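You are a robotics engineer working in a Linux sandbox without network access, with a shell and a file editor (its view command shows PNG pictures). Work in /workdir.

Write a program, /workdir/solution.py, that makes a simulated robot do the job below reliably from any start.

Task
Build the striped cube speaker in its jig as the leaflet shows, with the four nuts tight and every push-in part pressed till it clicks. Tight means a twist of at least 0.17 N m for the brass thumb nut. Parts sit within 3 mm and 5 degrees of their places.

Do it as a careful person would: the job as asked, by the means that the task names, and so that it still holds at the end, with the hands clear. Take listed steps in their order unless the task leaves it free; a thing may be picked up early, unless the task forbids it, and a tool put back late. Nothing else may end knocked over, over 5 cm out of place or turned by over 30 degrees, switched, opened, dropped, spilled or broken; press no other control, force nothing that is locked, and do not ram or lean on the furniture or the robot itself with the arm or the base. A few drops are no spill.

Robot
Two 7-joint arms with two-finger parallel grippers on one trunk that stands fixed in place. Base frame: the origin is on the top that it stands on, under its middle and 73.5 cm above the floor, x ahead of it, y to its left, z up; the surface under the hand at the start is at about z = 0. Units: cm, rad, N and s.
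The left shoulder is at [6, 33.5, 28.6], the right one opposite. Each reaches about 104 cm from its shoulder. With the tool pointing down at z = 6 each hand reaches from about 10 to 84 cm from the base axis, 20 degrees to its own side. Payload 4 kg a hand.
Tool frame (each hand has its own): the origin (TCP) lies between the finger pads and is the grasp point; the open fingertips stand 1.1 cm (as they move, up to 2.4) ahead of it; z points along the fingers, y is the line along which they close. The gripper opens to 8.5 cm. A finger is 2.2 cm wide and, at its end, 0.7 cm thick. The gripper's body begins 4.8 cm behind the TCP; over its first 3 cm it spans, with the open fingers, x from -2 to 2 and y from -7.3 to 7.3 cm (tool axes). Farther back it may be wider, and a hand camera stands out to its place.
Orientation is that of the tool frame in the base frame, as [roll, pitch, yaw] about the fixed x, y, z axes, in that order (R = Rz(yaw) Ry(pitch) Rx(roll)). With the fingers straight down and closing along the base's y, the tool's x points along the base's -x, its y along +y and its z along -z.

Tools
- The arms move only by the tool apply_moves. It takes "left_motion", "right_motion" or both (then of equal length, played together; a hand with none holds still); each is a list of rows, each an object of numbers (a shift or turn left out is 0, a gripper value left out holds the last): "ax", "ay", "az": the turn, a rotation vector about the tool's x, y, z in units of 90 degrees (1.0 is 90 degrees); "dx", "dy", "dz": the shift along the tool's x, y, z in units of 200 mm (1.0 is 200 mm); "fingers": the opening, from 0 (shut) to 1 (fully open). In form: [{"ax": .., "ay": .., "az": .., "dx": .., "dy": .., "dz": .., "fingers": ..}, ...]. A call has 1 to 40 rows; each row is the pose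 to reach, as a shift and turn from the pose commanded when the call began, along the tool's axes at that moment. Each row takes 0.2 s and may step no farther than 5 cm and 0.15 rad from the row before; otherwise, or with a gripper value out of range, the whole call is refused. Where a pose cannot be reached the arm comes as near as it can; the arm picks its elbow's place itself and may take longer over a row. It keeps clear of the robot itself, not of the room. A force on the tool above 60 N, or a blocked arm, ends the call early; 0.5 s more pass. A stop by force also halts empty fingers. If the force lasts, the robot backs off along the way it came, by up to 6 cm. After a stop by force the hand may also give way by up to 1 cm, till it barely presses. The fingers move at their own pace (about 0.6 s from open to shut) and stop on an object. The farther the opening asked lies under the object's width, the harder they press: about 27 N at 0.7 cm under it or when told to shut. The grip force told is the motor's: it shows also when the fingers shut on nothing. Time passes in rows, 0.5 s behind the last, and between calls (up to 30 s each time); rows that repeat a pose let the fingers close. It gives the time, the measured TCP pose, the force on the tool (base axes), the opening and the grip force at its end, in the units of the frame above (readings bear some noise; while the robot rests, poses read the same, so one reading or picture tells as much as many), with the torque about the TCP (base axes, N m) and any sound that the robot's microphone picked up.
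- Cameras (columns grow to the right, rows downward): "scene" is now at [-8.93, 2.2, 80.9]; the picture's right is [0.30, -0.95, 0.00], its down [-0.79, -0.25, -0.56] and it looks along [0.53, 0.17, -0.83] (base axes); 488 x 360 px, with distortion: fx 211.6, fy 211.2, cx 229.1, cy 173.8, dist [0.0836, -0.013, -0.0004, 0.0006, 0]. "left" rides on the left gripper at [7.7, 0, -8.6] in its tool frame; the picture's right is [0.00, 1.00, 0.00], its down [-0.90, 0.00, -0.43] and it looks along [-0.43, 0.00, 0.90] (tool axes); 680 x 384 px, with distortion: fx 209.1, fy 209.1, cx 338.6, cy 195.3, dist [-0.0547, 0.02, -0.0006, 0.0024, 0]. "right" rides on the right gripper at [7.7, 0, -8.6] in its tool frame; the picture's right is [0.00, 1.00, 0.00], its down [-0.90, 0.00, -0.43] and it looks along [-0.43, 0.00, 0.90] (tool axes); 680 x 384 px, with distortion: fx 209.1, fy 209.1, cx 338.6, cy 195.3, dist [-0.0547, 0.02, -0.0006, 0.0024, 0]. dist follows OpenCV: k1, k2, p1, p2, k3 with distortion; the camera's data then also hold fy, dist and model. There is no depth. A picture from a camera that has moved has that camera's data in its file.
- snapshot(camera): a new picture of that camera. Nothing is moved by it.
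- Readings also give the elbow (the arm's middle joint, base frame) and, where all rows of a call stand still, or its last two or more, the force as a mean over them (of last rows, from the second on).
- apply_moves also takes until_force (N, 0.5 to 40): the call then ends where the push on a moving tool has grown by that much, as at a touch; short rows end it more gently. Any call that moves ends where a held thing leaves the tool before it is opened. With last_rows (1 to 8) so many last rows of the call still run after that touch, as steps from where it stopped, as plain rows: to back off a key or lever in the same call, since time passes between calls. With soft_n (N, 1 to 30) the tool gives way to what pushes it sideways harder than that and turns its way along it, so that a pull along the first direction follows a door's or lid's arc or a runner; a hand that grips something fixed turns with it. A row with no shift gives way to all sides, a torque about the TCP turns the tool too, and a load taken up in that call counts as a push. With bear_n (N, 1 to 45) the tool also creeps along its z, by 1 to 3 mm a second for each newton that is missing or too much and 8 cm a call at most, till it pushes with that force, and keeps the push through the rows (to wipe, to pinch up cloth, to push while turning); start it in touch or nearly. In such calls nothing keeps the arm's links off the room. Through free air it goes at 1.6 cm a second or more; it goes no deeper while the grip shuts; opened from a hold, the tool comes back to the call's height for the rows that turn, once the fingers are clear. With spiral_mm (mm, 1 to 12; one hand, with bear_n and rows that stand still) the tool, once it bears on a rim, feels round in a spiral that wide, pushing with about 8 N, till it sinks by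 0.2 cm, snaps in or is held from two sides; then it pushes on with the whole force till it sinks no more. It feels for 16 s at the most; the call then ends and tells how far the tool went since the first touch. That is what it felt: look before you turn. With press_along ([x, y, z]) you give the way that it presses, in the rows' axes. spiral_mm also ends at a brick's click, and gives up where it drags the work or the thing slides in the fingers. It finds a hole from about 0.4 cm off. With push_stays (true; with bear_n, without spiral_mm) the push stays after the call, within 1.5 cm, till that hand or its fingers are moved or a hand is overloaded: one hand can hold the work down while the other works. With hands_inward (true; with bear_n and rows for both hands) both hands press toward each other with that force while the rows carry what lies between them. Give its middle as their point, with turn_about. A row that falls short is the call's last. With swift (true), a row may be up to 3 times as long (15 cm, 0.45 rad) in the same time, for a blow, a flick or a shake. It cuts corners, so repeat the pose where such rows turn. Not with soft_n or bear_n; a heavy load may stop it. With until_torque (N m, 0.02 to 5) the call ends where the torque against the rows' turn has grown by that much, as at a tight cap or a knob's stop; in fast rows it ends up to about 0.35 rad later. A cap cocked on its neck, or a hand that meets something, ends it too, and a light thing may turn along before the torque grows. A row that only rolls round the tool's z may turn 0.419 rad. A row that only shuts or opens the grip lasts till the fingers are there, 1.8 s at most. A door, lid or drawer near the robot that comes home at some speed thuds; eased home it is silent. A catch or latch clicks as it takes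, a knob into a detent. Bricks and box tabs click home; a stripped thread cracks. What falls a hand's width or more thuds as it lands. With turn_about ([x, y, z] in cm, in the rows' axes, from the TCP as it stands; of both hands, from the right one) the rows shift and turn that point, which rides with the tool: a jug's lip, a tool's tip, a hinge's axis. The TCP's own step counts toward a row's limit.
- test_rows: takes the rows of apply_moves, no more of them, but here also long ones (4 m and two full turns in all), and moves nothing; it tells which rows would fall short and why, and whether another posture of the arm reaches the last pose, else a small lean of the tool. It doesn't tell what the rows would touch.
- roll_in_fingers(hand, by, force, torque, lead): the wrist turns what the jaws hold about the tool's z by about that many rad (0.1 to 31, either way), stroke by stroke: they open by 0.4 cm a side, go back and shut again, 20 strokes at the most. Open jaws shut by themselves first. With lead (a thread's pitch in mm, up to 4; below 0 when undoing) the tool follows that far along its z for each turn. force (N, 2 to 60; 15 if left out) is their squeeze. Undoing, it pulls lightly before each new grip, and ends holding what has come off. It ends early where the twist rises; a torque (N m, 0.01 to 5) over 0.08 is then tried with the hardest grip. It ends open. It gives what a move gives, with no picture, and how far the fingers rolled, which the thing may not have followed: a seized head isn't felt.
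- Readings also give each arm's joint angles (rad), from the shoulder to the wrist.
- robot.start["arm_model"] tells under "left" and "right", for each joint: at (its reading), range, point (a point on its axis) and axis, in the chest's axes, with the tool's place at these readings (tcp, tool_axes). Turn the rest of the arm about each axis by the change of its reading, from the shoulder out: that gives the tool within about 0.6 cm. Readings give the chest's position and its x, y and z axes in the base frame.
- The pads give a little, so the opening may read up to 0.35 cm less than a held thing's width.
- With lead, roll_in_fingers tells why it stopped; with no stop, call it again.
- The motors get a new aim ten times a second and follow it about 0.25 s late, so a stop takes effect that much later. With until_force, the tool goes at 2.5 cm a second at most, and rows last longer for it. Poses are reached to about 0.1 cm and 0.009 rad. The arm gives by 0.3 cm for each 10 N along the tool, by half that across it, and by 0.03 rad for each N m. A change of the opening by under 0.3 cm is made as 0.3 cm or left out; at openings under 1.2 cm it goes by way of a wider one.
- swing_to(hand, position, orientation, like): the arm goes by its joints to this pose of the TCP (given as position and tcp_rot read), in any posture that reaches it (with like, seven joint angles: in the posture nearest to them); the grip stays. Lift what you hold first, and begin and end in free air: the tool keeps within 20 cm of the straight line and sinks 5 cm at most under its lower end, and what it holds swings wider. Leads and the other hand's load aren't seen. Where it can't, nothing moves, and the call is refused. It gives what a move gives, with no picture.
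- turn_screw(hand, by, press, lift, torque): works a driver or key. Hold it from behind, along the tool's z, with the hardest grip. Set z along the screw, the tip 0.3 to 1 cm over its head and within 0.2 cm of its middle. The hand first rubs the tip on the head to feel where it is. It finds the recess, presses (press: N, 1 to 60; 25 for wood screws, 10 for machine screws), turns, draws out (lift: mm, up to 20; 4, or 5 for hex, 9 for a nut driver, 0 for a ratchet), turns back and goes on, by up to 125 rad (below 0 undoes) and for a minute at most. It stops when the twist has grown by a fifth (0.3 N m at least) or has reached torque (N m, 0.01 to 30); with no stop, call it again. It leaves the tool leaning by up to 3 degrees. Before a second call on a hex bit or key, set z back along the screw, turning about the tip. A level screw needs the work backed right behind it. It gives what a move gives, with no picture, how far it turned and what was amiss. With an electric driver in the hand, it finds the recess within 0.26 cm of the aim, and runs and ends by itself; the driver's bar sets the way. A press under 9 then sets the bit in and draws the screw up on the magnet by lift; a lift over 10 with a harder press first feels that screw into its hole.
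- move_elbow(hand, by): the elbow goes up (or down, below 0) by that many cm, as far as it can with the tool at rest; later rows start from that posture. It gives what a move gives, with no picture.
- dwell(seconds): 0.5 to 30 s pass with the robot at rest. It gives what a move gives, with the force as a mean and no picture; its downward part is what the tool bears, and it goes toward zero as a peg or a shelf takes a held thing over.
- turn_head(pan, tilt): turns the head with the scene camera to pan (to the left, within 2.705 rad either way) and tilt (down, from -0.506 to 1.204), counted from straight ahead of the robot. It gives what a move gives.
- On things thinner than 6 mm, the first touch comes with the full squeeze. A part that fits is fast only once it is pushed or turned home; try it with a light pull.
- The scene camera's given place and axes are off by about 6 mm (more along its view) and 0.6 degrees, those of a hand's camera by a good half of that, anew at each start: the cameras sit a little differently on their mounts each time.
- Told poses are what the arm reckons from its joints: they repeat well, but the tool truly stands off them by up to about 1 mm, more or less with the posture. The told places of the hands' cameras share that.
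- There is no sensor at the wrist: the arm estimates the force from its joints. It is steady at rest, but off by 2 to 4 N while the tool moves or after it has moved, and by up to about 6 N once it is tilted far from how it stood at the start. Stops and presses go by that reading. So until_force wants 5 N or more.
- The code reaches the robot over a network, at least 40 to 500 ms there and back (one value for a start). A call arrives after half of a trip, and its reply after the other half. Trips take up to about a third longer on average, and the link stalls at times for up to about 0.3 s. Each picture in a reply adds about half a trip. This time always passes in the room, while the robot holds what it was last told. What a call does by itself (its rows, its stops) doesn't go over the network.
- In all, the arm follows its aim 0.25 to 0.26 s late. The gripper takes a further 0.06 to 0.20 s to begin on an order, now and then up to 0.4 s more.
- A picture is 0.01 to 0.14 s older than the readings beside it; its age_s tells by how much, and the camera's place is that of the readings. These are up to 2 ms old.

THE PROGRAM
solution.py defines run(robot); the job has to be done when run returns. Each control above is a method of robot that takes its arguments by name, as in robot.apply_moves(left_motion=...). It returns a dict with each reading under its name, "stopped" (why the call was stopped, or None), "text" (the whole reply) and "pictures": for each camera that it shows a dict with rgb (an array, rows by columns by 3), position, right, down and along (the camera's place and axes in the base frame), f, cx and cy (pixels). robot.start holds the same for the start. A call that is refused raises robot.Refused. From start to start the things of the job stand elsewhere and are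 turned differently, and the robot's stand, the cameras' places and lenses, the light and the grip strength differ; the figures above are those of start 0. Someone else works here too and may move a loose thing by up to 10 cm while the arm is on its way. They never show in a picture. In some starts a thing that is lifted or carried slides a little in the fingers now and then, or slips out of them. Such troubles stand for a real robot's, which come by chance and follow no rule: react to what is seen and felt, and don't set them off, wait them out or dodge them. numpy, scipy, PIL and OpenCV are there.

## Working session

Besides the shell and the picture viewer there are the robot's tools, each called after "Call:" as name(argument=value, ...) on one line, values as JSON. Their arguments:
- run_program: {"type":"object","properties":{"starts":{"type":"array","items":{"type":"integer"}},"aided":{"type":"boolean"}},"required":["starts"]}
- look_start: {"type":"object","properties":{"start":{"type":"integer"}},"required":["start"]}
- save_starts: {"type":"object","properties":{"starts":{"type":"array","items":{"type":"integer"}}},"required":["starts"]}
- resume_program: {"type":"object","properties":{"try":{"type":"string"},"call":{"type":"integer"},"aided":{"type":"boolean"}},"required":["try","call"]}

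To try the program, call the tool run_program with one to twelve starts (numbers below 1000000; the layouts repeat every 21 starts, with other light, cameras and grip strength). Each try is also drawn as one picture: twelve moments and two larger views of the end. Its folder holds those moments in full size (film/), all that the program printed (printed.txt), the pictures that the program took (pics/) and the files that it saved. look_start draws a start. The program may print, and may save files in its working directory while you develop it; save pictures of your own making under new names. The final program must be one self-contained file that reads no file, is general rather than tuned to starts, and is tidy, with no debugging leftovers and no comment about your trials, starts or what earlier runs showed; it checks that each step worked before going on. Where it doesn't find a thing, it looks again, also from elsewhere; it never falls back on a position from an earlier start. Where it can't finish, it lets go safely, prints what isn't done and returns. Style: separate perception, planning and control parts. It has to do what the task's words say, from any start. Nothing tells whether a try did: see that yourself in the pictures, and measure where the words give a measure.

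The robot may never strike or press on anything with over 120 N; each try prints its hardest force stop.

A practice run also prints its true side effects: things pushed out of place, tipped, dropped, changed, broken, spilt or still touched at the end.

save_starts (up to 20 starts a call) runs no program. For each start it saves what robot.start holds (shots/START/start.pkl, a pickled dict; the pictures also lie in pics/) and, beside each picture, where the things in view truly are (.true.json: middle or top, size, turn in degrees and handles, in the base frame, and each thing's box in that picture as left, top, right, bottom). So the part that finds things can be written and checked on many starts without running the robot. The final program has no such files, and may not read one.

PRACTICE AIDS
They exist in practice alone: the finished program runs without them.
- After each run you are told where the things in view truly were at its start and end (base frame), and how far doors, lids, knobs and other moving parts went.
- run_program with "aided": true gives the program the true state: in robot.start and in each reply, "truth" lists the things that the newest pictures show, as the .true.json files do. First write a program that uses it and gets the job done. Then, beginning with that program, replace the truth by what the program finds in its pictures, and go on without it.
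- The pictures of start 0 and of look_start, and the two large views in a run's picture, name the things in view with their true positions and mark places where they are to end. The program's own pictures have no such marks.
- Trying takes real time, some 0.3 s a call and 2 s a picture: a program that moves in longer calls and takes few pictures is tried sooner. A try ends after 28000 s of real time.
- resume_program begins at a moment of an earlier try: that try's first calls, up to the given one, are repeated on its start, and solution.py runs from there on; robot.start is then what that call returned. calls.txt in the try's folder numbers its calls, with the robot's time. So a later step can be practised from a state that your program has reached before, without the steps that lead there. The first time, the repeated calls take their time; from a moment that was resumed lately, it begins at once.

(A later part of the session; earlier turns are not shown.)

```bash
cd /workdir && cat src/30_view* src/32_detect* src/34_fit*
```

```text
# ======================================================================================
# Perception: pictures of the hand camera.
# ======================================================================================

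TABLE_X, TABLE_Y = (4.0, 116.0), (-2.0, 44.0)
UNSEEN = -1000.0


class Camera:
    """What all pictures share: where the camera is told to be on the hand, how it truly sits
    against that, and the table's colour."""

    def __init__(self):
        self.in_tool = CAMERA_IN_TOOL
        self.mount = np.eye(4)
        self.table_colour = None


class View:
    """One picture with its camera pose and a mask of the pixels that the hand hides."""

    def __init__(self, camera, picture, reading, opening):
        self.camera, self.reading = camera, reading
        self.rgb = np.asarray(picture["rgb"], np.float32)
        self.focal = np.array([picture["f"], picture["fy"]])
        self.middle = np.array([picture["cx"], picture["cy"]])
        self.distortion = picture["dist"]
        axes = np.array([picture["right"], picture["down"], picture["along"]]).T
        self.told = pose_of(picture["position"], Rotation.from_matrix(axes).as_rotvec())
        self.opening = opening
        self.hidden = self._hand_mask()
        self.tone = self._tones()

    @property
    def pose(self):
        return self.told @ self.camera.mount

    @property
    def tool(self):
        """The tool's pose, finer than the arm's own reading of it."""
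        return self.told @ inverse(self.camera.in_tool)

    @property
    def eye(self):
        return self.pose[:3, 3]

    def project(self, points, pose=None):
        """Pixel coordinates of points in the base frame; far outside where they can't be seen."""
        local = apply(inverse(self.pose if pose is None else pose), points)
        depth = np.maximum(local[..., 2], 1e-3)
        x, y = local[..., 0] / depth, local[..., 1] / depth
        k1, k2, p1, p2, k3 = self.distortion
        r2 = np.minimum(x * x + y * y, 6.0)
        scale = 1 + r2 * (k1 + r2 * (k2 + r2 * k3))
        u = x * scale + 2 * p1 * x * y + p2 * (r2 + 2 * x * x)
        v = y * scale + 2 * p2 * x * y + p1 * (r2 + 2 * y * y)
        pixels = np.stack([u, v], -1) * self.focal + self.middle
        pixels[r2 >= 6.0] = UNSEEN
        return pixels

    def shows(self, pixels):
        """Whether these pixels lie in the picture and clear of the hand."""
        rows, columns = self.hidden.shape
        u, v = np.round(pixels[..., 0]).astype(int), np.round(pixels[..., 1]).astype(int)
        return ~self.hidden[np.clip(v, 0, rows - 1), np.clip(u, 0, columns - 1)]

    @staticmethod
    def sample(image, pixels, how=cv2.INTER_LINEAR):
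        """The image's values at a two-dimensional array of pixel coordinates."""
        return cv2.remap(image, pixels.astype(np.float32), None, how)

    def silhouette(self, part):
        """A mask of the pixels that the part covers."""
        def outline(points):
            mask, pixels = np.zeros(self.hidden.shape, np.uint8), self.project(apply(part.pose, points))
            pixels = pixels[pixels[:, 0] != UNSEEN]
            if len(pixels) > 2:
                cv2.fillConvexPoly(mask, cv2.convexHull(np.round(pixels).astype(np.int32)), 1)
            return mask
        kind = part.kind
        mask = outline(np.vstack([kind.outline, kind.outline + kind.height * UP]))
        if kind.hole:
            mask &= ~(outline(circle(kind.hole, 0)[:, :3]) & outline(circle(kind.hole, kind.height)[:, :3]))
        return mask

    def _hand_mask(self):
        mask = np.zeros(self.rgb.shape[:2], np.uint8)
        to_camera = inverse(self.camera.in_tool @ self.camera.mount)
        for hull in finger_hulls(self.opening):
            local = apply(to_camera, hull)
            pixels = local[:, :2] / local[:, 2:] * self.focal + self.middle
            cv2.fillConvexPoly(mask, cv2.convexHull(np.round(pixels).astype(np.int32)), 1)
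        mask[-45:] = mask[:2] = mask[:, :2] = mask[:, -2:] = 1
        return cv2.dilate(mask, np.ones((5, 5), np.uint8)).astype(bool)

    def _tones(self):
        """Per pixel: lightness, redness and blueness as log ratios to the green table's."""
        logs = np.log(self.rgb + 10)
        grid = corners(np.arange(*TABLE_X, 0.7), np.arange(*TABLE_Y, 0.7), [0])
        pixels = self.project(grid)
        pixels = pixels[self.shows(pixels)].astype(int)
        seen = logs[pixels[:, 1], pixels[:, 0]]
        green = seen[(seen[:, 1] > seen[:, 0] + 0.08) & (seen[:, 1] > seen[:, 2] - 0.03)]
        if len(green) > 150 or self.camera.table_colour is None:
            self.camera.table_colour = np.median(green, axis=0)
        r, g, b = np.moveaxis(logs - self.camera.table_colour, -1, 0)
        return np.stack([(r + g + b) / 3, r - g, b - g], -1).astype(np.float32)
# ======================================================================================
# Perception: finding parts by the colours of their top faces, seen from above.
# ======================================================================================

CELL = 0.2
ANY = (-9, 9)
TONES = {  # ranges of lightness, redness and blueness
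    "table": ((-1.2, 0.7), (-0.3, 0.11), (-0.3, 0.14)),
    "birch": ((0.15, 9), (0.1, 0.62), (-0.6, 0.1)),
    "walnut": ((-1.4, 0.2), (0.31, 0.85), (-0.6, 0.12)),
    "brass": (ANY, (0.15, 0.68), (-9, -0.28)),
    "orange": (ANY, (0.62, 9), (-9, -0.1)),
    "red": (ANY, (0.9, 9), (-0.15, 9)),
    "blue": (ANY, (-9, 0.15), (0.24, 9)),
    "grey": (ANY, (0.11, 0.36), (-0.02, 0.35)),
    "pale": ((0.25, 9), (0.05, 0.38), (-0.04, 0.3)),
}


def likeness(tones, name):
    """From 0 to 1: how well each tone fits the named colour."""
    low, high = np.array(TONES[name], np.float32).T
    return np.clip(np.minimum(tones - low, high - tones) / (0.2, 0.08, 0.08) + 0.5, 0, 1).min(-1)


class TopView:
    """The views laid over one another on level planes, so that top faces come out sharp."""

    def __init__(self, views, xs=TABLE_X, ys=TABLE_Y, floor=0.0):
        self.views, self.floor = views, floor
        self.x, self.y = np.meshgrid(np.arange(*xs, CELL), np.arange(*ys, CELL))
        self.layers, self.maps = {}, {}
        self.open = [np.uint8(~view.hidden) for view in views]
        self.taken = []

    def set_aside(self, part):
        """Leaves out of account all that a known part covers."""
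        self.taken.append(part)
        self.maps.clear()
        for view, mask in zip(self.views, self.open):
            mask &= ~view.silhouette(part)

    def layer(self, z):
        if z not in self.layers:
            points = np.stack([self.x, self.y, np.full_like(self.x, self.floor + z)], -1)
            self.layers[z] = []
            for view in self.views:
                pixels, sight = view.project(points), view.eye - points
                distance = norm(sight, -1)
                weight = np.clip(sight[..., 2] / distance - 0.5, 0, 1) * (25 / distance) ** 2
                self.layers[z].append((view.sample(view.tone, pixels), pixels, weight.astype(np.float32)))
        return [(tones, weight * View.sample(mask, pixels, cv2.INTER_NEAREST))
                for (tones, pixels, weight), mask in zip(self.layers[z], self.open)]

    def share(self, z, tone):
        """The share of the views in which each cell has that colour; and whether it is seen."""
        if (z, tone) not in self.maps:
            layer = self.layer(z)
            total = sum(weight for _, weight in layer)
            hits = sum(likeness(tones, tone) * weight for tones, weight in layer)
            self.maps[z, tone] = (hits / (total + 1e-9)).astype(np.float32), (total > 0.01).astype(np.float32)
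        return self.maps[z, tone]

    def scores(self, kind):
        """For each cell the best score of the kind standing there, and its yaw."""
        span = np.arange(-np.ceil((kind.radius + 2.2) / CELL), np.ceil((kind.radius + 2.2) / CELL) + 1) * CELL
        x, y = np.meshgrid(span, span)
        yaws = np.arange(-0.5, 0.5, 1 / 16) * min(kind.period, PI / 2 if kind.half[0] == kind.half[1] else PI)
        best, best_yaw = np.zeros(self.x.shape), np.zeros(self.x.shape)
        for yaw in yaws if kind.period else [0.0]:
            score = np.ones(self.x.shape)
            for region, tone, present in kind.looks:
                if tone == "table" and self.floor > 0:
                    continue
                kernel = region(x * np.cos(yaw) + y * np.sin(yaw), y * np.cos(yaw) - x * np.sin(yaw)).astype(np.float32)
                kernel /= kernel.sum()
                share, seen = self.share(kind.height, tone)
                hits, seen = (cv2.filter2D(layer, -1, kernel, borderType=cv2.BORDER_CONSTANT) for layer in (share, seen))
                mean = np.clip((hits if present else seen - hits) / np.maximum(seen, 0.6), 0, 1)
                score *= mean
            best_yaw[score > best] = yaw
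            best = np.maximum(best, score)
        return best, best_yaw

    def covered(self, part, margin):
        local = apply(inverse(part.pose), np.stack([self.x, self.y, 0 * self.x], -1))
        return outline_distance(part.kind, local) < margin

    def find(self, kind, count, least=0.15):
        """The best places for up to `count` parts of this kind, clear of the known parts."""
        score, yaw = self.scores(kind)
        found = []
        for part in self.taken:
            score[self.covered(part, 0.7 * min(kind.half))] = 0
        while len(found) < count and score.max() > least:
            cell = np.unravel_index(score.argmax(), score.shape)
            found.append(Part(kind, flat_pose(self.x[cell], self.y[cell], self.floor, yaw[cell]), score[cell]))
            score[self.covered(found[-1], 0.7 * min(kind.half))] = 0
        return found


def colour_share(part, views, tone=None):
    """How much of the part's top face has this colour, or its own, in the views; 0 if it isn't in them."""
    region, own_tone, _ = part.kind.looks[0]
    grid = corners(*[np.linspace(-1, 1, 21) * half for half in part.kind.half], [part.kind.height])
    points = apply(part.pose, grid[region(grid[:, 0], grid[:, 1])])
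    hits = []
    for view in views:
        pixels = view.project(points)
        hits += list(likeness(view.sample(view.tone, pixels[None])[0], tone or own_tone)[view.shows(pixels)])
    return np.sum(hits) / max(len(hits), 0.3 * len(points))
# ======================================================================================
# Perception: exact poses, by fitting the parts' edges to the pictures.
# ======================================================================================

# How far a pose may be off beforehand: shifts along and turns about its own x, y, z.
LYING = (1.0, 1.0, 0.003, 0.0003, 0.0003, 0.3)
FREE = (0.5, 0.5, 0.5, 0.1, 0.1, 0.1)
UPRIGHT = (0.3, 0.3, 0.3, 0.003, 0.003, 0.1)
SLIDING = (0.01, 0.01, 0.4, 0.003, 0.003, 0.01)
FIXED = (1e-5,) * 6
LOOSE_MOUNT = (0.5, 0.5, 0.5, 0.01, 0.01, 0.01)


def visible_edges(view, edges, pose):
    """The edge points that face the camera: in space, in the picture, and their normals there."""
    points = apply(pose, edges[:, :3])
    pixels = view.project(points)
    sight = view.eye - points
    keep = view.shows(pixels) & (np.sum(edges[:, 6:] @ pose[:3, :3].T * sight, 1) > 0.12 * norm(sight, 1))
    points, pixels = points[keep], pixels[keep]
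    along = view.project(points + 0.01 * edges[keep, 3:6] @ pose[:3, :3].T) - pixels
    return points, pixels, along[:, ::-1] * (1, -1) / (norm(along, 1)[:, None] + 1e-12)


def edge_offsets(view, pixels, normals, reach):
    """How far along each normal the picture has an edge, in pixels; NaN where it has none."""
    steps = np.arange(-reach - 1, reach + 1.01, 0.5)
    profile = view.sample(view.rgb, pixels[:, None] + steps[:, None] * normals[:, None], cv2.INTER_CUBIC)
    slope, steps = norm(profile[:, 2:] - profile[:, :-2], 2), steps[2:-2]
    before, here, after = slope[:, :-2], slope[:, 1:-1], slope[:, 2:]
    merit = ((here >= after) & (here > before) & (here > 5)) * np.sqrt(here) * np.exp(-0.5 * (steps / reach) ** 2)
    pick = np.arange(len(pixels)), merit.argmax(1)
    bend = np.minimum(before[pick] - 2 * here[pick] + after[pick], -1e-6)
    return np.where(merit[pick] > 0, steps[pick[1]] + 0.25 * (before[pick] - after[pick]) / bend, np.nan)


def edge_equations(view, edges, pose, reach):
    """Weighted linear equations in a small move of the part (6) and of the camera mount (6)."""
    points, pixels, normals = visible_edges(view, edges, pose)
    if len(points) < 6:
        return np.zeros((0, 12)), np.zeros(0)
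    offsets = np.nan_to_num(edge_offsets(view, pixels, normals, reach), nan=99.0)
    gradient = np.stack([np.sum((view.project(points + 0.01 * axis) - pixels) * normals, 1) / 0.01
                         for axis in np.eye(3)], 1)
    columns = []
    for frame, sign in ((pose, 1), (view.pose, -1)):
        columns += [sign * gradient @ frame[:3, :3], sign * np.cross(points - frame[:3, 3], gradient) @ frame[:3, :3]]
    weights = (offsets < 99) / np.sqrt(1 + (offsets / (0.3 * reach)) ** 2) / 0.7
    return np.hstack(columns) * weights[:, None], offsets * weights


def fit_poses(parts, views, slack=LYING, reaches=(3, 2, 1.5, 1.5), mount_slack=FIXED):
    """Moves the parts, and the camera mount as far as it has slack, onto the edges in the views."""
    camera = views[0].camera
    stiffness = 1 / np.array([*slack] * len(parts) + [*mount_slack]) ** 2
    moved = np.zeros(len(stiffness))
    for reach in np.repeat(reaches, 2):
        normal, pull = np.diag(stiffness), -stiffness * moved
        for index, part in enumerate(parts):
            unknowns = np.r_[6 * index:6 * index + 6, -6:0]
            for view in views:
                rows, offsets = edge_equations(view, part.kind.edges, part.pose, reach)
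                normal[np.ix_(unknowns, unknowns)] += rows.T @ rows
                pull[unknowns] += rows.T @ offsets
        step = np.linalg.solve(normal, pull)
        moved += step
        for part, move in zip(parts, step.reshape(-1, 6)):
            part.pose = part.pose @ pose_of(move[:3], move[3:])
        camera.mount = camera.mount @ pose_of(step[-6:-3], step[-3:])


def agreement(edges, pose, views, within=0.7):
    """The share of the visible edge points that lie on an edge of the pictures."""
    hits = []
    for view in views:
        _, pixels, normals = visible_edges(view, edges, pose)
        if len(pixels):
            hits += list(abs(edge_offsets(view, pixels, normals, 1.5)) < within)
    return np.sum(hits) / max(len(hits), 0.25 * len(edges))


def settle_on_edges(part, views, span=0.72, step=0.12):
    """Tries all level shifts within the span and takes the one with most edge under the outline."""
    shifts = corners(*[np.arange(-span, span + step / 2, step)] * 2, [0])
    merit = np.zeros(len(shifts))
    for view in views:
        points, _, normals = visible_edges(view, part.kind.edges, part.pose)
        if len(points):
            pixels = view.project(points + shifts[:, None])
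            slope = norm(view.sample(view.rgb, pixels + 0.6 * normals) - view.sample(view.rgb, pixels - 0.6 * normals), 2)
            merit += np.sum(slope / (slope + 25), 1)
    part.pose = shifted(part.pose, shifts[merit.argmax()])


def refine_lying(part, views, quarters=True):
    """Fits a part that lies level, and returns how well the pictures then agree with it.
    With `quarters` it is also open which side of a square part is which."""
    views = [view for view in views if off_plumb(view, part.pose) < 1.0]
    if not views:
        return 0.0
    turns = {PI: (0, -0.12, 0.12), 2 * PI: np.arange(4 if quarters else 1) * PI / 2}.get(part.kind.period, [0])
    options = [Part(part.kind, part.pose @ flat_pose(0, 0, 0, turn)) for turn in turns]
    for option in options:
        settle_on_edges(option, views)
        fit_poses([option], views)
        option.score = agreement(part.kind.edges, option.pose, views)
    best = max(options, key=lambda option: option.score)
    part.pose = best.pose
    return best.score


def off_plumb(view, pose):
    sight = view.eye - pose[:3, 3]
    return np.arctan2(norm(sight[:2]), sight[2])


def recognise(top_view, kind, count):
    """Up to `count` parts of this kind for which both the colours and the edges fit."""
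    found = top_view.find(kind, count + 6)
    found = [part for rank, part in enumerate(found) if rank < count or part.score > 0.4 * found[count - 1].score]
    for part in found:
        edges = refine_lying(part, top_view.views)
        part.score *= edges * (edges > kind.clarity)
    return sorted((part for part in found if part.score > 0.1), key=lambda part: -part.score)[:count]
```

```bash
cd /workdir && cat src/40_scene* src/50_reach* src/52_grasp*
```

```text
# ======================================================================================
# Perception: what is known of the bench.
# ======================================================================================

PLATES = [kind for kind in KIT if kind.half[0] == HALF_PLATE]


class Scene:
    """built: the parts in the jig, from the base up.  loose: the others, the latest finds first."""

    def __init__(self):
        self.camera = Camera()
        self.built, self.loose = [], []

    @property
    def host(self):
        """The topmost plate in the jig, from which the next seat is measured."""
        return [part for part in self.built if part.kind in PLATES][-1]

    def seat(self, step):
        return self.host.pose @ pose_of(step.spot)

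    def obstacles(self, without=None):
        return np.vstack([np.zeros((0, 3))] + [part.top for part in self.built + self.loose if part is not without])

    def unbuilt(self, kind):
        return KIT[kind] - sum(part.kind is kind for part in self.built)

    def lying(self, kind):
        return [part for part in self.loose if part.kind is kind]

    def missing(self, kind):
        return self.unbuilt(kind) - len(self.lying(kind))

    def forget(self, *parts):
        self.loose = [part for part in self.loose if part not in parts]

    def add_built(self, part):
        self.built.append(part)
        if not self.unbuilt(part.kind):
            self.forget(*self.lying(part.kind))

    def calibrate(self, views):
        """Finds the base and the plates, and fits the camera's mount to them.  False without a base."""
        self.camera.in_tool = mean_pose([inverse(view.reading) @ view.told for view in views])
        top_view, plates = TopView(views), []
        for kind in PLATES:
            plates += top_view.find(kind, KIT[kind], least=0.08)
            top_view.taken = plates
        if len(plates) < 3 or plates[0].kind is not BASE:
            return False
        fit_poses(plates, views, reaches=(8, 6, 4, 3), mount_slack=LOOSE_MOUNT)
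        plates = [part for part in plates if refine_lying(part, views) > 0.4 or part.kind is BASE]
        fit_poses(plates, views, reaches=(2, 1.5), mount_slack=LOOSE_MOUNT)
        self.built, self.loose = plates[:1], plates[1:]
        return agreement(BASE.edges, self.host.pose, views) > 0.4

    def discover(self, views, kinds=KIT, around=None, span=14, shelf=None):
        """Looks for the parts of these kinds whose places aren't known: on the table, or on top of a shelf."""
        region = (TABLE_X, TABLE_Y)
        if around is not None:
            region = [np.clip(np.clip(middle, *limits) + np.array([-span, span]), *limits)
                      for middle, limits in zip(around[:2, 3], np.array(region))]
        floor = shelf.pose[2, 3] + shelf.kind.height if shelf else 0.0
        top_view = TopView(views, *region, floor)
        for part in self.built + self.loose:
            if part.pose[2, 3] + part.kind.height > floor + 0.3:
                top_view.set_aside(part)
        for kind in filter(self.missing, kinds):
            for part in recognise(top_view, kind, self.missing(kind)):
                self.loose.insert(0, part)
                top_view.set_aside(part)

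    def discover_on_plates(self, views, kind, around):
        """Looks for a part of this kind that has come to lie on a plate near this place."""
        for shelf in [self.host] + [part for part in self.loose if part.kind in PLATES]:
            if self.missing(kind) and gap_between(shelf.pose, around) < 20:
                self.discover(views, [kind], shelf.pose, HALF_PLATE + 2, shelf)

    def confirm(self, part, views):
        """Refits a loose part and checks on its neighbours; looks afresh for those that have left their places."""
        trial = Part(part.kind, part.pose)
        refine_lying(trial, views, quarters=False)
        gone = [other for other in self.loose if other is not part and gap_between(other.pose, part.pose) < 16
                and colour_share(other, views, "table") > 0.45]
        if is_shown(trial, views):
            part.pose = trial.pose
        else:
            gone.append(part)
        if gone:
            dbg('gone', [(p.kind.name, p.pose[:2, 3].round(1).tolist()) for p in gone], agreement(trial.kind.edges, trial.pose, views), colour_share(trial, views, "table"))  #dbg
            self.forget(*gone)
            self.discover(views, [kind for kind in KIT if any(other.kind is kind for other in gone)], part.pose)
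        return part in self.loose


def is_shown(part, views, least=0.45):
    """Whether the views show the part's edges at its pose, and not the bare table."""
    return agreement(part.kind.edges, part.pose, views) > least and colour_share(part, views, "table") < 0.35


def refit(part, views, slack, reaches=(5, 3, 2, 1.5)):
    """A copy of the part, moved onto the edges in the views."""
    copy = Part(part.kind, part.pose)
    fit_poses([copy], views, slack, reaches)
    return copy


def track(part, view):
    """The held part where the view shows it: where it was expected, unless another pose fits clearly better."""
    stayed = refit(part, [view], FREE, (1.5,)) if part.kind.hole else part
    moved = refit(part, [view], FREE if part.kind.hole else SLIDING)
    gain = agreement(part.kind.edges, moved.pose, [view]) - agreement(part.kind.edges, stayed.pose, [view])
    return moved if gain > (0.12 if part.kind.hole else 0.2) else stayed


def misfit(part, seat):
    """How far the part is from its seat: sideways, upward and in tilt."""
    local = inverse(seat) @ part.pose
    spots = np.array([(x, y, 0) for x, y in ROD_SPOTS]) if part.kind.hole else part.kind.outline * bool(part.kind.period)
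    return norm((apply(local, spots) - spots)[:, :2], 1).max(), local[2, 3], tilt_of(local)


def is_seated(part, seat):
    sideways, upward, tilt = misfit(part, seat)
    return sideways < 0.35 and upward < (0.25 if part.kind.radius > 2.7 else 0.45) and tilt < 0.06
# ======================================================================================
# Planning: what the left arm reaches, and its ways through free space.
# ======================================================================================

SHOULDER = np.array([6.0, 33.5, 28.6])
UPPER_ARM, FOREARM, WRIST_TO_TCP = 42.08, 31.43, 31.0
NEAREST, EASY_REACH, FARTHEST = 25.5, 72.0, 73.2  # of the wrist from the shoulder
COLUMN_RADIUS = 6.0
LEAFLET_SIDE = -0.5  # the leaflets stand to the right of this y


def wrist_of(tool):
    return tool[:3, 3] - WRIST_TO_TCP * tool[:3, 2] - SHOULDER


def posture(tool):
    """The joint angles that reach this pose with the elbow up."""
    wrist = wrist_of(tool)
    azimuth = np.arctan2(wrist[1], wrist[0])
    elbow = np.arccos(np.clip((wrist @ wrist - UPPER_ARM ** 2 - FOREARM ** 2) / (2 * UPPER_ARM * FOREARM), -1, 1))
    lift = np.arctan2(norm(wrist[:2]), wrist[2]) - np.arctan2(FOREARM * np.sin(elbow), UPPER_ARM + FOREARM * np.cos(elbow))
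    rest = (flat_pose(0, 0, 0, azimuth) @ pose_of(turn=(0, lift + elbow, 0))).T @ tool
    twist = wrap(np.arctan2(rest[1, 2], rest[0, 2]), PI)
    rest = flat_pose(0, 0, 0, -twist) @ rest
    return np.array([-azimuth, lift, 0, elbow, twist, np.arctan2(rest[0, 2], rest[2, 2]),
                     np.arctan2(-rest[1, 0], -rest[1, 1])])


def reachable(tool, farthest=EASY_REACH):
    joints = posture(tool)
    return (NEAREST <= norm(wrist_of(tool)) <= farthest and abs(joints[4]) < 1.0 and abs(joints[5]) < 1.95
            and abs(joints[6]) < 2.8 and polar(tool)[3] > -1.52 * PI)


def within_reach(tool):
    """The pose, leaned about its TCP by the least that brings it into easy reach."""
    yaw, lean = yaw_and_lean(tool)
    outward = (tool[:2, 3] - SHOULDER[:2]) / norm(tool[:2, 3] - SHOULDER[:2])
    for extra in np.arange(0, 1, 0.02):
        leaned = tool_pose(tool[:3, 3], yaw, lean + extra * outward * np.sign(norm(wrist_of(tool)) - 50))
        if NEAREST <= norm(wrist_of(leaned)) <= EASY_REACH and wrist_of(leaned)[:2] @ outward > 12:
            break
    return leaned


def polar(tool):
    """Coordinates in which a straight way keeps the wrist in reach and its last joint in range."""
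    wrist = wrist_of(tool)
    azimuth = np.arctan2(wrist[1], wrist[0])
    yaw, lean = yaw_and_lean(tool)
    return np.array([norm(wrist[:2]), azimuth, tool[2, 3], azimuth - (azimuth - yaw) % (2 * PI), *lean])


def arc_between(start, goal):
    """The way from start to goal round the shoulder, as a function of its share from 0 to 1."""
    first, last = polar(start), polar(goal)

    def pose_at(share):
        radius, azimuth, z, yaw, *lean = first + share * (last - first)
        tool = tool_pose((0, 0, z), yaw, lean)
        tool[:2, 3] = SHOULDER[:2] + radius * np.array([np.cos(azimuth), np.sin(azimuth)]) + WRIST_TO_TCP * tool[:2, 2]
        return tool
    return pose_at


def line_between(start, goal):
    step = inverse(start) @ goal
    return lambda share: start @ pose_of(share * step[:3, 3], share * turn_of(step))


def column_planes(hull, up):
    """The faces of a hull and all that lies over it, scaled so that they tell level distances."""
    planes = np.unique(ConvexHull(np.vstack([hull, hull + 40 * up])).equations.round(5), axis=0)
    return planes / np.maximum(norm(np.cross(planes[:, :3], up), 1), 0.05)[:, None]


@lru_cache(maxsize=512)
def hand_planes(opening, up):
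    return [column_planes(hull, np.array(up)) for hull in hand_hulls(opening)]


def clearance(tool, opening, obstacles, load=None):
    """The level gap that the hand, and its load, keeps from the obstacles when it comes down to this pose."""
    local = apply(inverse(tool), obstacles)
    local = local[(abs(local[:, :2]) < 16).all(1)]
    local = np.vstack([local.T, np.ones(len(local))])
    bodies = hand_planes(round(opening, 2), tuple(tool[2, :3].round(2)))
    if load is not None:
        bodies = bodies + [column_planes(load, tool[2, :3])]
    return min((planes @ local).max(0).min(initial=9.0) for planes in bodies)


def fits_room(tool, opening):
    """Whether the hand keeps off the table, the leaflets and the arm's own column."""
    hulls = [apply(tool, hull) for hull in hand_hulls(opening)]
    points = np.vstack(hulls)
    low = points[points[:, 2] < 30]
    return (np.vstack(hulls[2:])[:, 2].min() > 0.4 and low[:, 1].min(initial=9) > LEAFLET_SIDE
            and norm(low[:, :2] - SHOULDER[:2], 1).min(initial=9) > COLUMN_RADIUS)


def route(start, goal, opening, obstacles, load=None):
    """Ways up, across and down, no higher than it takes to pass over the obstacles.
    A load is carried low for as long as it can be."""
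    def crossing(z):
        """The level way at this height, and the share of it that is clear."""
        ends = [end if end[2, 3] == z and norm(wrist_of(end)) < FARTHEST else
                within_reach(shifted(end, (z - end[2, 3]) * UP)) for end in (start, goal)]
        way, shares = arc_between(*ends), np.linspace(0, 1, 26)
        blocked = (index for index, share in enumerate(shares)
                   if clearance(shifted(way(share), -1.0 * UP), opening, obstacles, load) < 0.8)
        return way, shares[max(next(blocked, len(shares)) - 1, 0)]

    for top in np.arange(max(start[2, 3], goal[2, 3]), 40, 1.5):
        high, clear = crossing(top)
        if clear == 1:
            break
    stations, best_saving = [high(0)], 1.5
    for z in np.arange(start[2, 3] + 1, top - 3, 1.5) if load is not None else ():
        low, clear = crossing(z)
        share = clear - 1.5 / max(gap_between(start, goal), 1)
        if share * (top - z) > best_saving:
            stations, best_saving = [low(0), low(share), high(share)], share * (top - z)
    stations = [start, *stations, high(1), goal]
    return [arc_between(*pair) for pair in zip(stations, stations[1:])]
# ======================================================================================
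# Planning: how to take hold of a part so that it can also be put where it belongs.
# ======================================================================================

PICK_SLACK, RELEASE_SLACK = 1.0, 0.5  # by how much the fingers stand wider than the part
LEANS = (0, 0.1, 0.2, 0.3, 0.45, 0.6, 0.75, 0.9, 1.0)
LEAST_GAP, GOOD_GAP = 0.1, 0.7
SHALLOW = 0.55  # the slim ends of the fingers are this long


@dataclass
class Transfer:
    """grasp: the tool's pose in the part's frame.  goal: the part's pose when it is let go."""
    grasp: np.ndarray
    goal: np.ndarray
    merit: float


def grasps(kind, lean, tip_height, lengthwise=False):
    """Tool poses in the part's frame, leaned about the line along which the fingers close."""
    tip_z = max(tip_height, 0.25 + FINGER_HALF_WIDTH * np.sin(lean))
    ahead = (kind.height - tip_z + FINGER_HALF_WIDTH * np.sin(lean)) * np.tan(lean) / 2
    if kind.hole:
        turns, sides = np.arange(4) * PI / 2, np.array([1, -1]) * (kind.hole + HALF_PLATE) / 2
    elif kind.period:
        turns, sides = (0, PI) if lengthwise else (-PI / 2, PI / 2), [0]
    else:
        turns, sides = np.arange(24) * PI / 12, [0]
    tips = [flat_pose(0, 0, 0, turn) @ tool_pose((sign * ahead, side, tip_z), 0, (sign * lean, 0))
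            for turn in turns for side in sides for sign in ((1, -1) if lean else (1,))]
    return [tip @ pose_of((0, 0, -tip_reach(grip_width(kind, tip)))) for tip in tips]


def grip_width(kind, grasp):
    """How wide the part is between the fingers."""
    return 2 * kind.half[1] if kind.period == PI and abs(grasp[1, 1]) > 0.7 else kind.width


def equal_turns(kind):
    """Turns of a part that make no difference to the speaker."""
    return np.arange(-12, 12) * PI / 12 if not kind.period else np.arange(-2, 2) * PI / 2 if kind.period < PI else [0.0]


def pose_merit(tool, opening, obstacles, farthest=EASY_REACH):
    """Higher for more room round the hand and an easier posture; None where it can't go."""
    if not (reachable(tool, farthest) and fits_room(tool, opening)):
        return None
    gap = clearance(tool, opening, obstacles)
    return min(gap, GOOD_GAP) + 0.03 * min(gap, 3) - 0.03 * abs(polar(tool)[3] + 2.6) if gap > LEAST_GAP else None


def possible_picks(part, lean, obstacles):
    """Pairs of merit and grasp.  Shallow and lengthwise grips, for parts that are hemmed in, count for less."""
    kind = part.kind
    choices = [(0, grasps(kind, lean, kind.tip_height))]
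    if not kind.hole and not lean:
        choices.append((1, grasps(kind, 0, kind.height - SHALLOW)))
    if kind.period == PI and lean < 0.35:
        choices.append((0.3, grasps(kind, lean, 0, lengthwise=True)))
    merits = [(pose_merit(part.pose @ grasp, grip_width(kind, grasp) + PICK_SLACK, obstacles), cost, grasp)
              for cost, choice in choices for grasp in choice]
    return [(merit - cost, grasp) for merit, cost, grasp in merits if merit is not None]


def plan_transfer(part, seat, obstacles):
    """The best way to bring the part from where it lies to its seat in one grip, or None."""
    kind, options = part.kind, []
    known = {}

    def place_merit(tool, width):
        key = (tool.round(3) + 0.0).tobytes()
        if key not in known:
            known[key] = pose_merit(tool, width + RELEASE_SLACK, obstacles, FARTHEST)
        return known[key]

    for lean in LEANS[:3] if kind.hole else LEANS[:1]:
        for merit, grasp in possible_picks(part, lean, obstacles):
            for turn in equal_turns(kind):
                for drop in (0.0, 0.4, 0.8, 1.2) if kind.hole else (0.0,):
                    goal = seat @ flat_pose(0, 0, drop, turn)
                    placing = place_merit(goal @ grasp, grip_width(kind, grasp))
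                    if placing is not None:
                        swing = abs(polar(goal @ grasp)[3] - polar(part.pose @ grasp)[3])
                        cost = 3 * lean + 0.2 * drop + 0.01 * swing + 0.3 * abs(turn) * bool(kind.period)
                        options.append(Transfer(grasp, goal, merit + placing - cost))
    return max(options, key=lambda option: option.merit, default=None)


def plan_press(part, obstacles):
    """The tool's pose with the fingertips on top of the part, or None if there is no room."""
    kind = part.kind
    tip_height = kind.height + tip_reach(kind.tender) - tip_reach(kind.width)
    tools = [part.pose @ grasp for grasp in grasps(kind, 0, tip_height)]
    merits = [(pose_merit(tool, kind.tender, obstacles, FARTHEST), tool) for tool in tools]
    return max((pair for pair in merits if pair[0] is not None), key=lambda pair: pair[0], default=(0, None))[1]


def free_spots(part, obstacles, shelves=()):
    """Poses for this part on the open table, the nearest first; then those on top of the shelves."""
    spots = corners(np.arange(20, 90, 2.0), np.arange(8, 35.1 - max(part.kind.half), 1.5), [0])
    spots = spots[norm(spots[:, :2] - SHOULDER[:2], 1) > NEAREST + 3]
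    yaws = [0.0, PI / 2, -PI / 2] if part.kind.hole else [0.0 if part.kind.period else yaw_of(part.pose)]
    margin = 1.0 if part.kind.hole else 2.8
    for yaw in yaws:
        for spot in spots[np.argsort(norm(spots - part.pose[:3, 3], 1))]:
            pose = flat_pose(*spot, yaw)
            if outline_distance(part.kind, apply(inverse(pose), obstacles)).min() > margin:
                yield pose
    for shelf in shelves:
        yield flat_pose(*shelf.pose[:2, 3], shelf.kind.height, 0.0)


def plan_staging(part, seat, obstacles, shelves):
    """A way to move the part, with a leaning hand if need be, to where it can be gripped for its seat;
    without a seat, just to an open place."""
    kind, options, roomy = part.kind, [], 0
    picks = [(merit - lean, grasp) for lean in LEANS for merit, grasp in possible_picks(part, lean, obstacles)]
    picks = sorted(picks, key=lambda pair: -pair[0])[:6]
    for pose in free_spots(part, obstacles, shelves) if picks else ():
        placings = [(merit, pose_merit(pose @ grasp, grip_width(kind, grasp) + PICK_SLACK, obstacles), grasp)
                    for merit, grasp in picks]
        placings = [placing for placing in placings if placing[1] is not None]
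        if not placings:
            continue
        merit, placing, grasp = max(placings, key=lambda placing: placing[0] + placing[1])
        onward = Transfer(grasp, pose, 0) if seat is None else plan_transfer(Part(kind, pose), seat, obstacles)
        if onward:
            cost = 0.01 * gap_between(pose, part.pose) + pose[2, 3]
            options.append(Transfer(grasp, pose, merit + placing + onward.merit - cost))
            roomy += placing > 0.5
        if roomy > (25 if kind.hole else 2):
            break
    return max(options, key=lambda option: option.merit, default=None)


def plan_clearing(scene, part, seat):
    """Which part to move first, and how, when this one can't be gripped for its seat where it lies:
    the part itself, or else a neighbour that is in the way."""
    shelves = [shelf for shelf in scene.lying(BOARD) if shelf is not part]
    staging = plan_staging(part, seat, scene.obstacles(part), shelves)
    gaps = {other: outline_distance(other.kind, apply(inverse(other.pose), part.top)).min()
            for other in scene.loose if other is not part}
    neighbours = sorted((other for other in gaps if gaps[other] < 3), key=gaps.get)
    while neighbours and not staging:
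        part = neighbours.pop(0)
        staging = plan_staging(part, None, scene.obstacles(part), ())
    return part, staging


def viewpoint(x, y, z, yaw, lean=(0, 0)):
    return within_reach(tool_pose((x, y, z), yaw, lean))


SURVEY = [(30, 24, 22, -PI / 2), (50, 24, 22, -PI / 2), (68, 22, 22, -PI / 2), (80, 20, 22, -PI, (0.5, 0)),
          (62, 18, 20, -PI), (52, 16, 19, -0.8), (45, 26, 19, -1.5 * PI), (42, 16, 19, -PI), (30, 12, 22, -PI / 2),
          (26, 20, 22, -PI), (24, 33, 18, -1.45 * PI)]
SURVEY_SHIFTS = [(0, 0, 0), (4, 3, -2), (-3, 1, -3)]


def survey_viewpoints(number):
    """Tool poses from which the camera takes in the whole bench; other ones for each survey in turn."""
    shift = SURVEY_SHIFTS[number % len(SURVEY_SHIFTS)]
    return [viewpoint(*np.add(place[:3], shift), *place[3:]) for place in SURVEY]


def viewpoints_round(pose, aside=0.0):
    """Tool poses from which the camera looks down on this place and its surroundings."""
    x, y, z = pose[:3, 3]
    y, height = np.clip(y, 9, 37) + aside, max(18.5, z + 9)
    return [viewpoint(max(x - 3 - aside, 20), y, height, -PI), viewpoint(max(x - aside, 22), y + 1, height, -PI / 2)]
```

```bash
cd /workdir && cat src/60_arm* src/70_hand*
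```

```text
# ======================================================================================
# Control: the arm's moves.
# ======================================================================================

ROW_SHIFT, ROW_TURN, ROW_ROLL, ROWS_PER_CALL = 3.0, 0.09, 0.4, 21
SLOW = 0.9  # cm a row, close to things
TOUCH = 6.0  # N


class Setback(Exception):
    """A step didn't go as planned, and is to be taken up afresh."""


def sample_way(way, row_shift=ROW_SHIFT):
    """Poses along a way, one for each row, that start and end gently."""
    marks = [way(share) for share in np.linspace(0, 1, 13)]
    steps = [inverse(before) @ after for before, after in zip(marks, marks[1:])]
    rows = 12 * max(max(norm(step[:3, 3]) / row_shift, norm(turn_of(step)) / ROW_TURN) for step in steps)
    if rows < 0.003:
        return []
    shares = np.linspace(0, 1, int(np.ceil(rows)) + 1)[1:]
    return [way(share * share * (3 - 2 * share)) for share in shares]


def row_for(step, opening):
    """The row of apply_moves for a move given in the tool's frame."""
    values = np.round([*step[:3, 3] / 20, *turn_of(step) / (PI / 2)], 6)
    row = dict(zip(("dx", "dy", "dz", "ax", "ay", "az"), values.tolist()))
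    if opening is not None:
        row["fingers"] = float(np.clip(opening / FULL_OPENING, 0, 1))
    return row


class Arm:
    """One arm, its latest readings and all sounds heard in its calls."""

    def __init__(self, robot, side):
        self.robot, self.side, self.reply = robot, side, robot.start
        self.sounds = []

    def reading(self, name):
        return self.reply[f"{self.side}_{name}"]

    @property
    def pose(self):
        return pose_of(self.reading("position"), Rotation.from_euler("xyz", self.reading("tcp_rot")).as_rotvec())

    @property
    def opening(self):
        return self.reading("opening")

    @property
    def squeezing(self):
        return self.reading("grasp_force") > 1.5

    def grips(self, width):
        return self.squeezing and -0.8 < self.opening - width < 0.45

    def heard(self, words, since):
        return any(word in sound for sound in self.sounds[since:] for word in words)

    def call(self, control, **arguments):
        """Calls one of the robot's controls, and tells why it was stopped, if it was."""
        try:
            self.reply = getattr(self.robot, control)(**arguments)
        except self.robot.Refused as refusal:
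            raise Setback(f"the robot refused a move: {refusal}") from refusal
        self.sounds.append(str(self.reply.get("heard") or ""))
        return self.reply["stopped"]

    def play(self, poses, opening=None, **options):
        """Moves through the poses; tells why it stopped short, if it did."""
        start = self.pose
        for first in range(0, len(poses), ROWS_PER_CALL):
            batch = poses[first:first + ROWS_PER_CALL]
            rows = [row_for(inverse(start) @ pose, opening) for pose in batch]
            stopped = self.call("apply_moves", **{f"{self.side}_motion": rows}, **options)
            if stopped:
                return stopped
            start = batch[-1]
        return None

    def follow(self, ways, opening=None, row_shift=ROW_SHIFT):
        """A move through free space, made good if it ends short of its goal."""
        goal = ways[-1](1.0)
        for _ in range(3):
            poses = [pose for way in ways for pose in sample_way(way, row_shift)]
            stopped = self.play(poses + [goal], opening)
            miss = norm((goal - self.pose)[:3, 3])
            if stopped or miss > 3:
                break
            if miss < 0.5:
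                return
            ways = [line_between(self.pose, goal)]
        raise Setback(f"a move ended {miss:.1f} cm short; {stopped or 'out of reach'}")

    def move_straight(self, goal, opening=None, row_shift=ROW_SHIFT):
        self.follow([line_between(self.pose, goal)], opening, row_shift)

    def rise(self, height, row_shift=SLOW):
        self.move_straight(shifted(self.pose, height * UP), None, row_shift)

    def draw_back(self, length):
        """Draws the empty fingers back along their own axis, as far as the arm reaches."""
        goal = self.pose @ pose_of((0, 0, -length))
        for _ in range(3):
            self.play(sample_way(line_between(self.pose, goal), SLOW) + [goal])
            if norm((goal - self.pose)[:3, 3]) < 0.5:
                break

    def feel(self, goal, row_shift=0.45):
        """Moves straight and slowly towards the goal; True if it touched something on the way."""
        way = line_between(self.pose, goal)
        count = int(np.ceil(norm((goal - self.pose)[:3, 3]) / row_shift + 1e-6))
        return bool(self.play([way(share) for share in np.linspace(0, 1, count + 1)[1:]], until_force=TOUCH))

    def set_fingers(self, opening):
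        self.play([self.pose], opening)

    def bear_down(self, force, poses=None, **options):
        """Pushes straight down with this force, standing still or through the poses."""
        down = -self.pose[2, :3]
        return self.play(poses or [self.pose] * 6, bear_n=force, press_along=down.tolist(), **options)

    def roll(self, angle, opening, **options):
        """Sets the fingers, then turns about the tool's axis; tells why it stopped short, if it did."""
        turns = np.linspace(0, angle, int(np.ceil(abs(angle) / ROW_ROLL)) + 1)
        rows = [row_for(flat_pose(0, 0, 0, turn), opening) for turn in (*turns, angle)]
        return self.call("apply_moves", **{f"{self.side}_motion": rows}, **options)

    def swing(self, goal, like):
        orientation = Rotation.from_matrix(goal[:3, :3]).as_euler("xyz")
        self.call("swing_to", hand=self.side, position=goal[:3, 3].tolist(), orientation=orientation.tolist(),
                  like=[float(angle) for angle in like])

    def straighten_posture(self):
        """The elbow drifts sideways over many moves; in free air this brings it back up."""
        if abs(self.reading("joint angles")[2]) > 0.6:
            self.swing(self.pose, posture(self.pose))
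# ======================================================================================
# Control: looking, taking, putting, pressing and turning, each checked by sight and touch.
# ======================================================================================

LOOK_BACK = 6.5  # how far the hand stands back from a grasp to look at the part
FELT_GRIP = 2.2  # an opening that holds the soft damper without crushing it
CLICKS, POPS = ("snap", "click"), ("pop",)
STROKE_YAW, STROKE, TEST_STROKE = -1.3, 2.7, 1.2
TIGHT = 0.2  # N m


class Handler:
    """The left arm at work on the scene.  held: the part in the fingers; grasp: the tool's pose in its frame."""

    def __init__(self, robot, scene):
        self.robot, self.scene = robot, scene
        self.arm = Arm(robot, "left")
        self.held = self.grasp = None
        self.surveys = 0

    def look(self):
        picture = self.robot.snapshot(camera="left")["pictures"]["left"]
        return View(self.scene.camera, picture, self.arm.pose, self.arm.opening)

    def travel(self, goal, opening=None):
        load = None
        if self.held:
            outline = self.held.kind.outline[::3]
            load = apply(inverse(self.grasp), np.vstack([outline, outline + self.held.kind.height * UP]))
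        widest = max(self.arm.opening, opening or 0)
        self.arm.follow(route(self.arm.pose, goal, widest, self.scene.obstacles(), load), opening)
        self.check_hold()

    def look_from(self, viewpoints):
        views = []
        for tool in viewpoints:
            self.travel(tool)
            views.append(self.look())
        self.arm.straighten_posture()
        return views

    def survey(self):
        self.surveys += 1
        return self.look_from(survey_viewpoints(self.surveys - 1))

    @property
    def held_width(self):
        return grip_width(self.held.kind, self.grasp)

    def check_hold(self):
        if self.held and not self.arm.grips(self.held_width):
            raise Setback("it slipped out of the fingers")

    def take(self, part, grasp):
        """Looks at the part from close by, grips it, measures how it sits in the fingers, and lifts it."""
        kind, scene, width = part.kind, self.scene, grip_width(part.kind, grasp)
        self.travel(within_reach(part.pose @ grasp @ pose_of((0, 0, -LOOK_BACK))), width + PICK_SLACK)
        if not scene.confirm(part, [self.look()]):
            raise Setback("it isn't where it was")
        tool = part.pose @ grasp
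        if clearance(tool, width + PICK_SLACK, scene.obstacles(part)) < 0:
            raise Setback("something lies in the way of the fingers")
        self.arm.move_straight(tool @ pose_of((0, 0, -min(kind.height + 0.8, 4.5))))
        scene.forget(part)
        if self.arm.feel(tool) and norm((self.arm.pose - tool)[:3, 3]) > 0.4:
            raise Setback("the fingers met something on their way down")
        self.arm.set_fingers(FELT_GRIP if kind is FELT else 0)
        view = self.look()
        between = view.tool @ inverse(grasp)
        gripped = refit(Part(kind, flat_pose(*between[:2, 3], part.pose[2, 3], yaw_of(between))), [view], LYING)
        dbg('take', kind.name, 'off', (inverse(view.tool) @ gripped.pose - inverse(grasp))[:3, 3], 'agree', agreement(kind.edges, gripped.pose, [view]), colour_share(gripped, [view], "table"), 'w', self.arm.opening, truth_of(gripped))  #dbg
        if not (self.arm.grips(width) and is_shown(gripped, [view], 0.35)):
            self.arm.set_fingers(max(self.arm.opening, width) + PICK_SLACK)
            raise Setback("the fingers didn't close on it")
        self.held, self.grasp = gripped, inverse(gripped.pose) @ view.tool
        self.arm.rise(1.5)
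        self.check_hold()

    def measure_hold(self):
        """Where the held part is now, by a new picture."""
        view = self.look()
        expected = Part(self.held.kind, view.tool @ inverse(self.grasp))
        seen = track(expected, view)
        d = inverse(expected.pose) @ seen.pose  #dbg
        dbg('hold', 'moved', d[:3, 3], turn_of(d) * 100, 'agree', agreement(seen.kind.edges, expected.pose, [view]), agreement(seen.kind.edges, seen.pose, [view]), truth_of(seen))  #dbg
        if agreement(seen.kind.edges, seen.pose, [view]) < (0.4 if seen.kind.hole else 0.2):
            raise Setback("it doesn't sit in the fingers as it should")
        self.held, self.grasp = seen, inverse(seen.pose) @ view.tool
        return view

    def line_up(self, goal):
        """Brings the held part to this pose, by looking and correcting."""
        for _ in range(3):
            view = self.measure_hold()
            sideways, upward, tilt = misfit(self.held, goal)
            dbg('  misfit', sideways, upward, tilt)  #dbg
            if sideways < 0.07 and upward > -0.2 and tilt < 0.02:
                return
            self.arm.move_straight(goal @ self.grasp @ inverse(view.tool) @ self.arm.pose, row_shift=SLOW)
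            self.check_hold()

    @property
    def held_pose(self):
        return self.arm.pose @ inverse(self.grasp)

    def height_over(self, pose):
        return self.held_pose[2, 3] - pose[2, 3]

    def lower_to(self, pose, beyond=0.0):
        """Feels straight down till the held part is level with this pose; tells how high it stayed."""
        self.arm.feel(shifted(self.arm.pose, -(self.height_over(pose) + beyond) * UP))
        self.check_hold()
        return self.height_over(pose)

    def release(self, slack=RELEASE_SLACK):
        """Opens the fingers; gives the part as it was left."""
        part, width, self.held = Part(self.held.kind, self.held_pose), self.held_width, None
        self.arm.set_fingers(max(self.arm.opening, width) + slack)
        return part

    def let_go(self, slack=RELEASE_SLACK):
        part = self.release(slack)
        self.arm.draw_back(min(part.kind.height + 0.6, 3))
        return part

    def put_down(self, pose):
        """Sets the held part down outside the jig."""
        self.travel(shifted(pose, 1.2 * UP) @ self.grasp)
        self.lower_to(pose, beyond=0.15)
        part = self.let_go(PICK_SLACK)
        part.pose = flat_pose(*part.pose[:2, 3], pose[2, 3], yaw_of(part.pose))
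        self.scene.loose.insert(0, part)

    def press_on(self, part, forces=(15, 25, 35, 45)):
        """Presses on top of a part, harder and harder; True once it clicks."""
        tool = plan_press(part, self.scene.obstacles(part))
        if tool is None:
            return False
        self.travel(shifted(tool, 1.3 * UP), part.kind.tender)
        since = len(self.arm.sounds)
        self.arm.feel(shifted(tool, -0.3 * UP))
        for force in forces:
            if not self.arm.heard(CLICKS, since):
                self.arm.bear_down(force)
                dbg('  press', force, self.arm.pose[2, 3] - tool[2, 3], self.arm.sounds[since:])  #dbg
        self.arm.draw_back(tool[2, 3] + 1.4 - self.arm.pose[2, 3])
        return self.arm.heard(CLICKS, since)

    def stroke(self, angle, **options):
        """Winds the open fingers back, shuts them on the nut and turns it; True if that was stopped."""
        turned = (STROKE_YAW - yaw_and_lean(self.arm.pose)[0] + 1) % (2 * PI) - 1
        self.arm.roll(-turned, NUT.width + 0.8)
        stopped = self.arm.roll(angle, 0, **options)
        dbg('  stroke', angle, bool(stopped), truth_of(Part(NUT, shifted(self.arm.pose, -2.76 * UP))))  #dbg
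        return bool(stopped)

    def tighten(self, nut, free_strokes):
        """Turns a started nut down till twice in a row it resists with the full twist; True if it did."""
        place = nut.pose[:3, 3] + (0.3 + tip_reach(NUT.width)) * UP
        if gap_between(self.arm.pose, nut.pose) > 0.5 or self.arm.pose[2, 3] > place[2] + 2:
            self.travel(tool_pose(place + 1.5 * UP, STROKE_YAW), NUT.width + 0.8)
        self.arm.feel(tool_pose(place, yaw_and_lean(self.arm.pose)[0]))
        resisted = 0
        for count in range(free_strokes + 12):
            if count >= free_strokes:
                resisted = resisted + 1 if self.stroke(TEST_STROKE, until_torque=TIGHT) else 0
            if resisted < 2:
                self.stroke(STROKE)
            if resisted == 2 or not self.arm.grips(NUT.width):
                break
        tight = resisted == 2 and self.arm.grips(NUT.width)
        self.arm.set_fingers(NUT.width + 0.8)
        self.arm.draw_back(1.6)
        return tight
```

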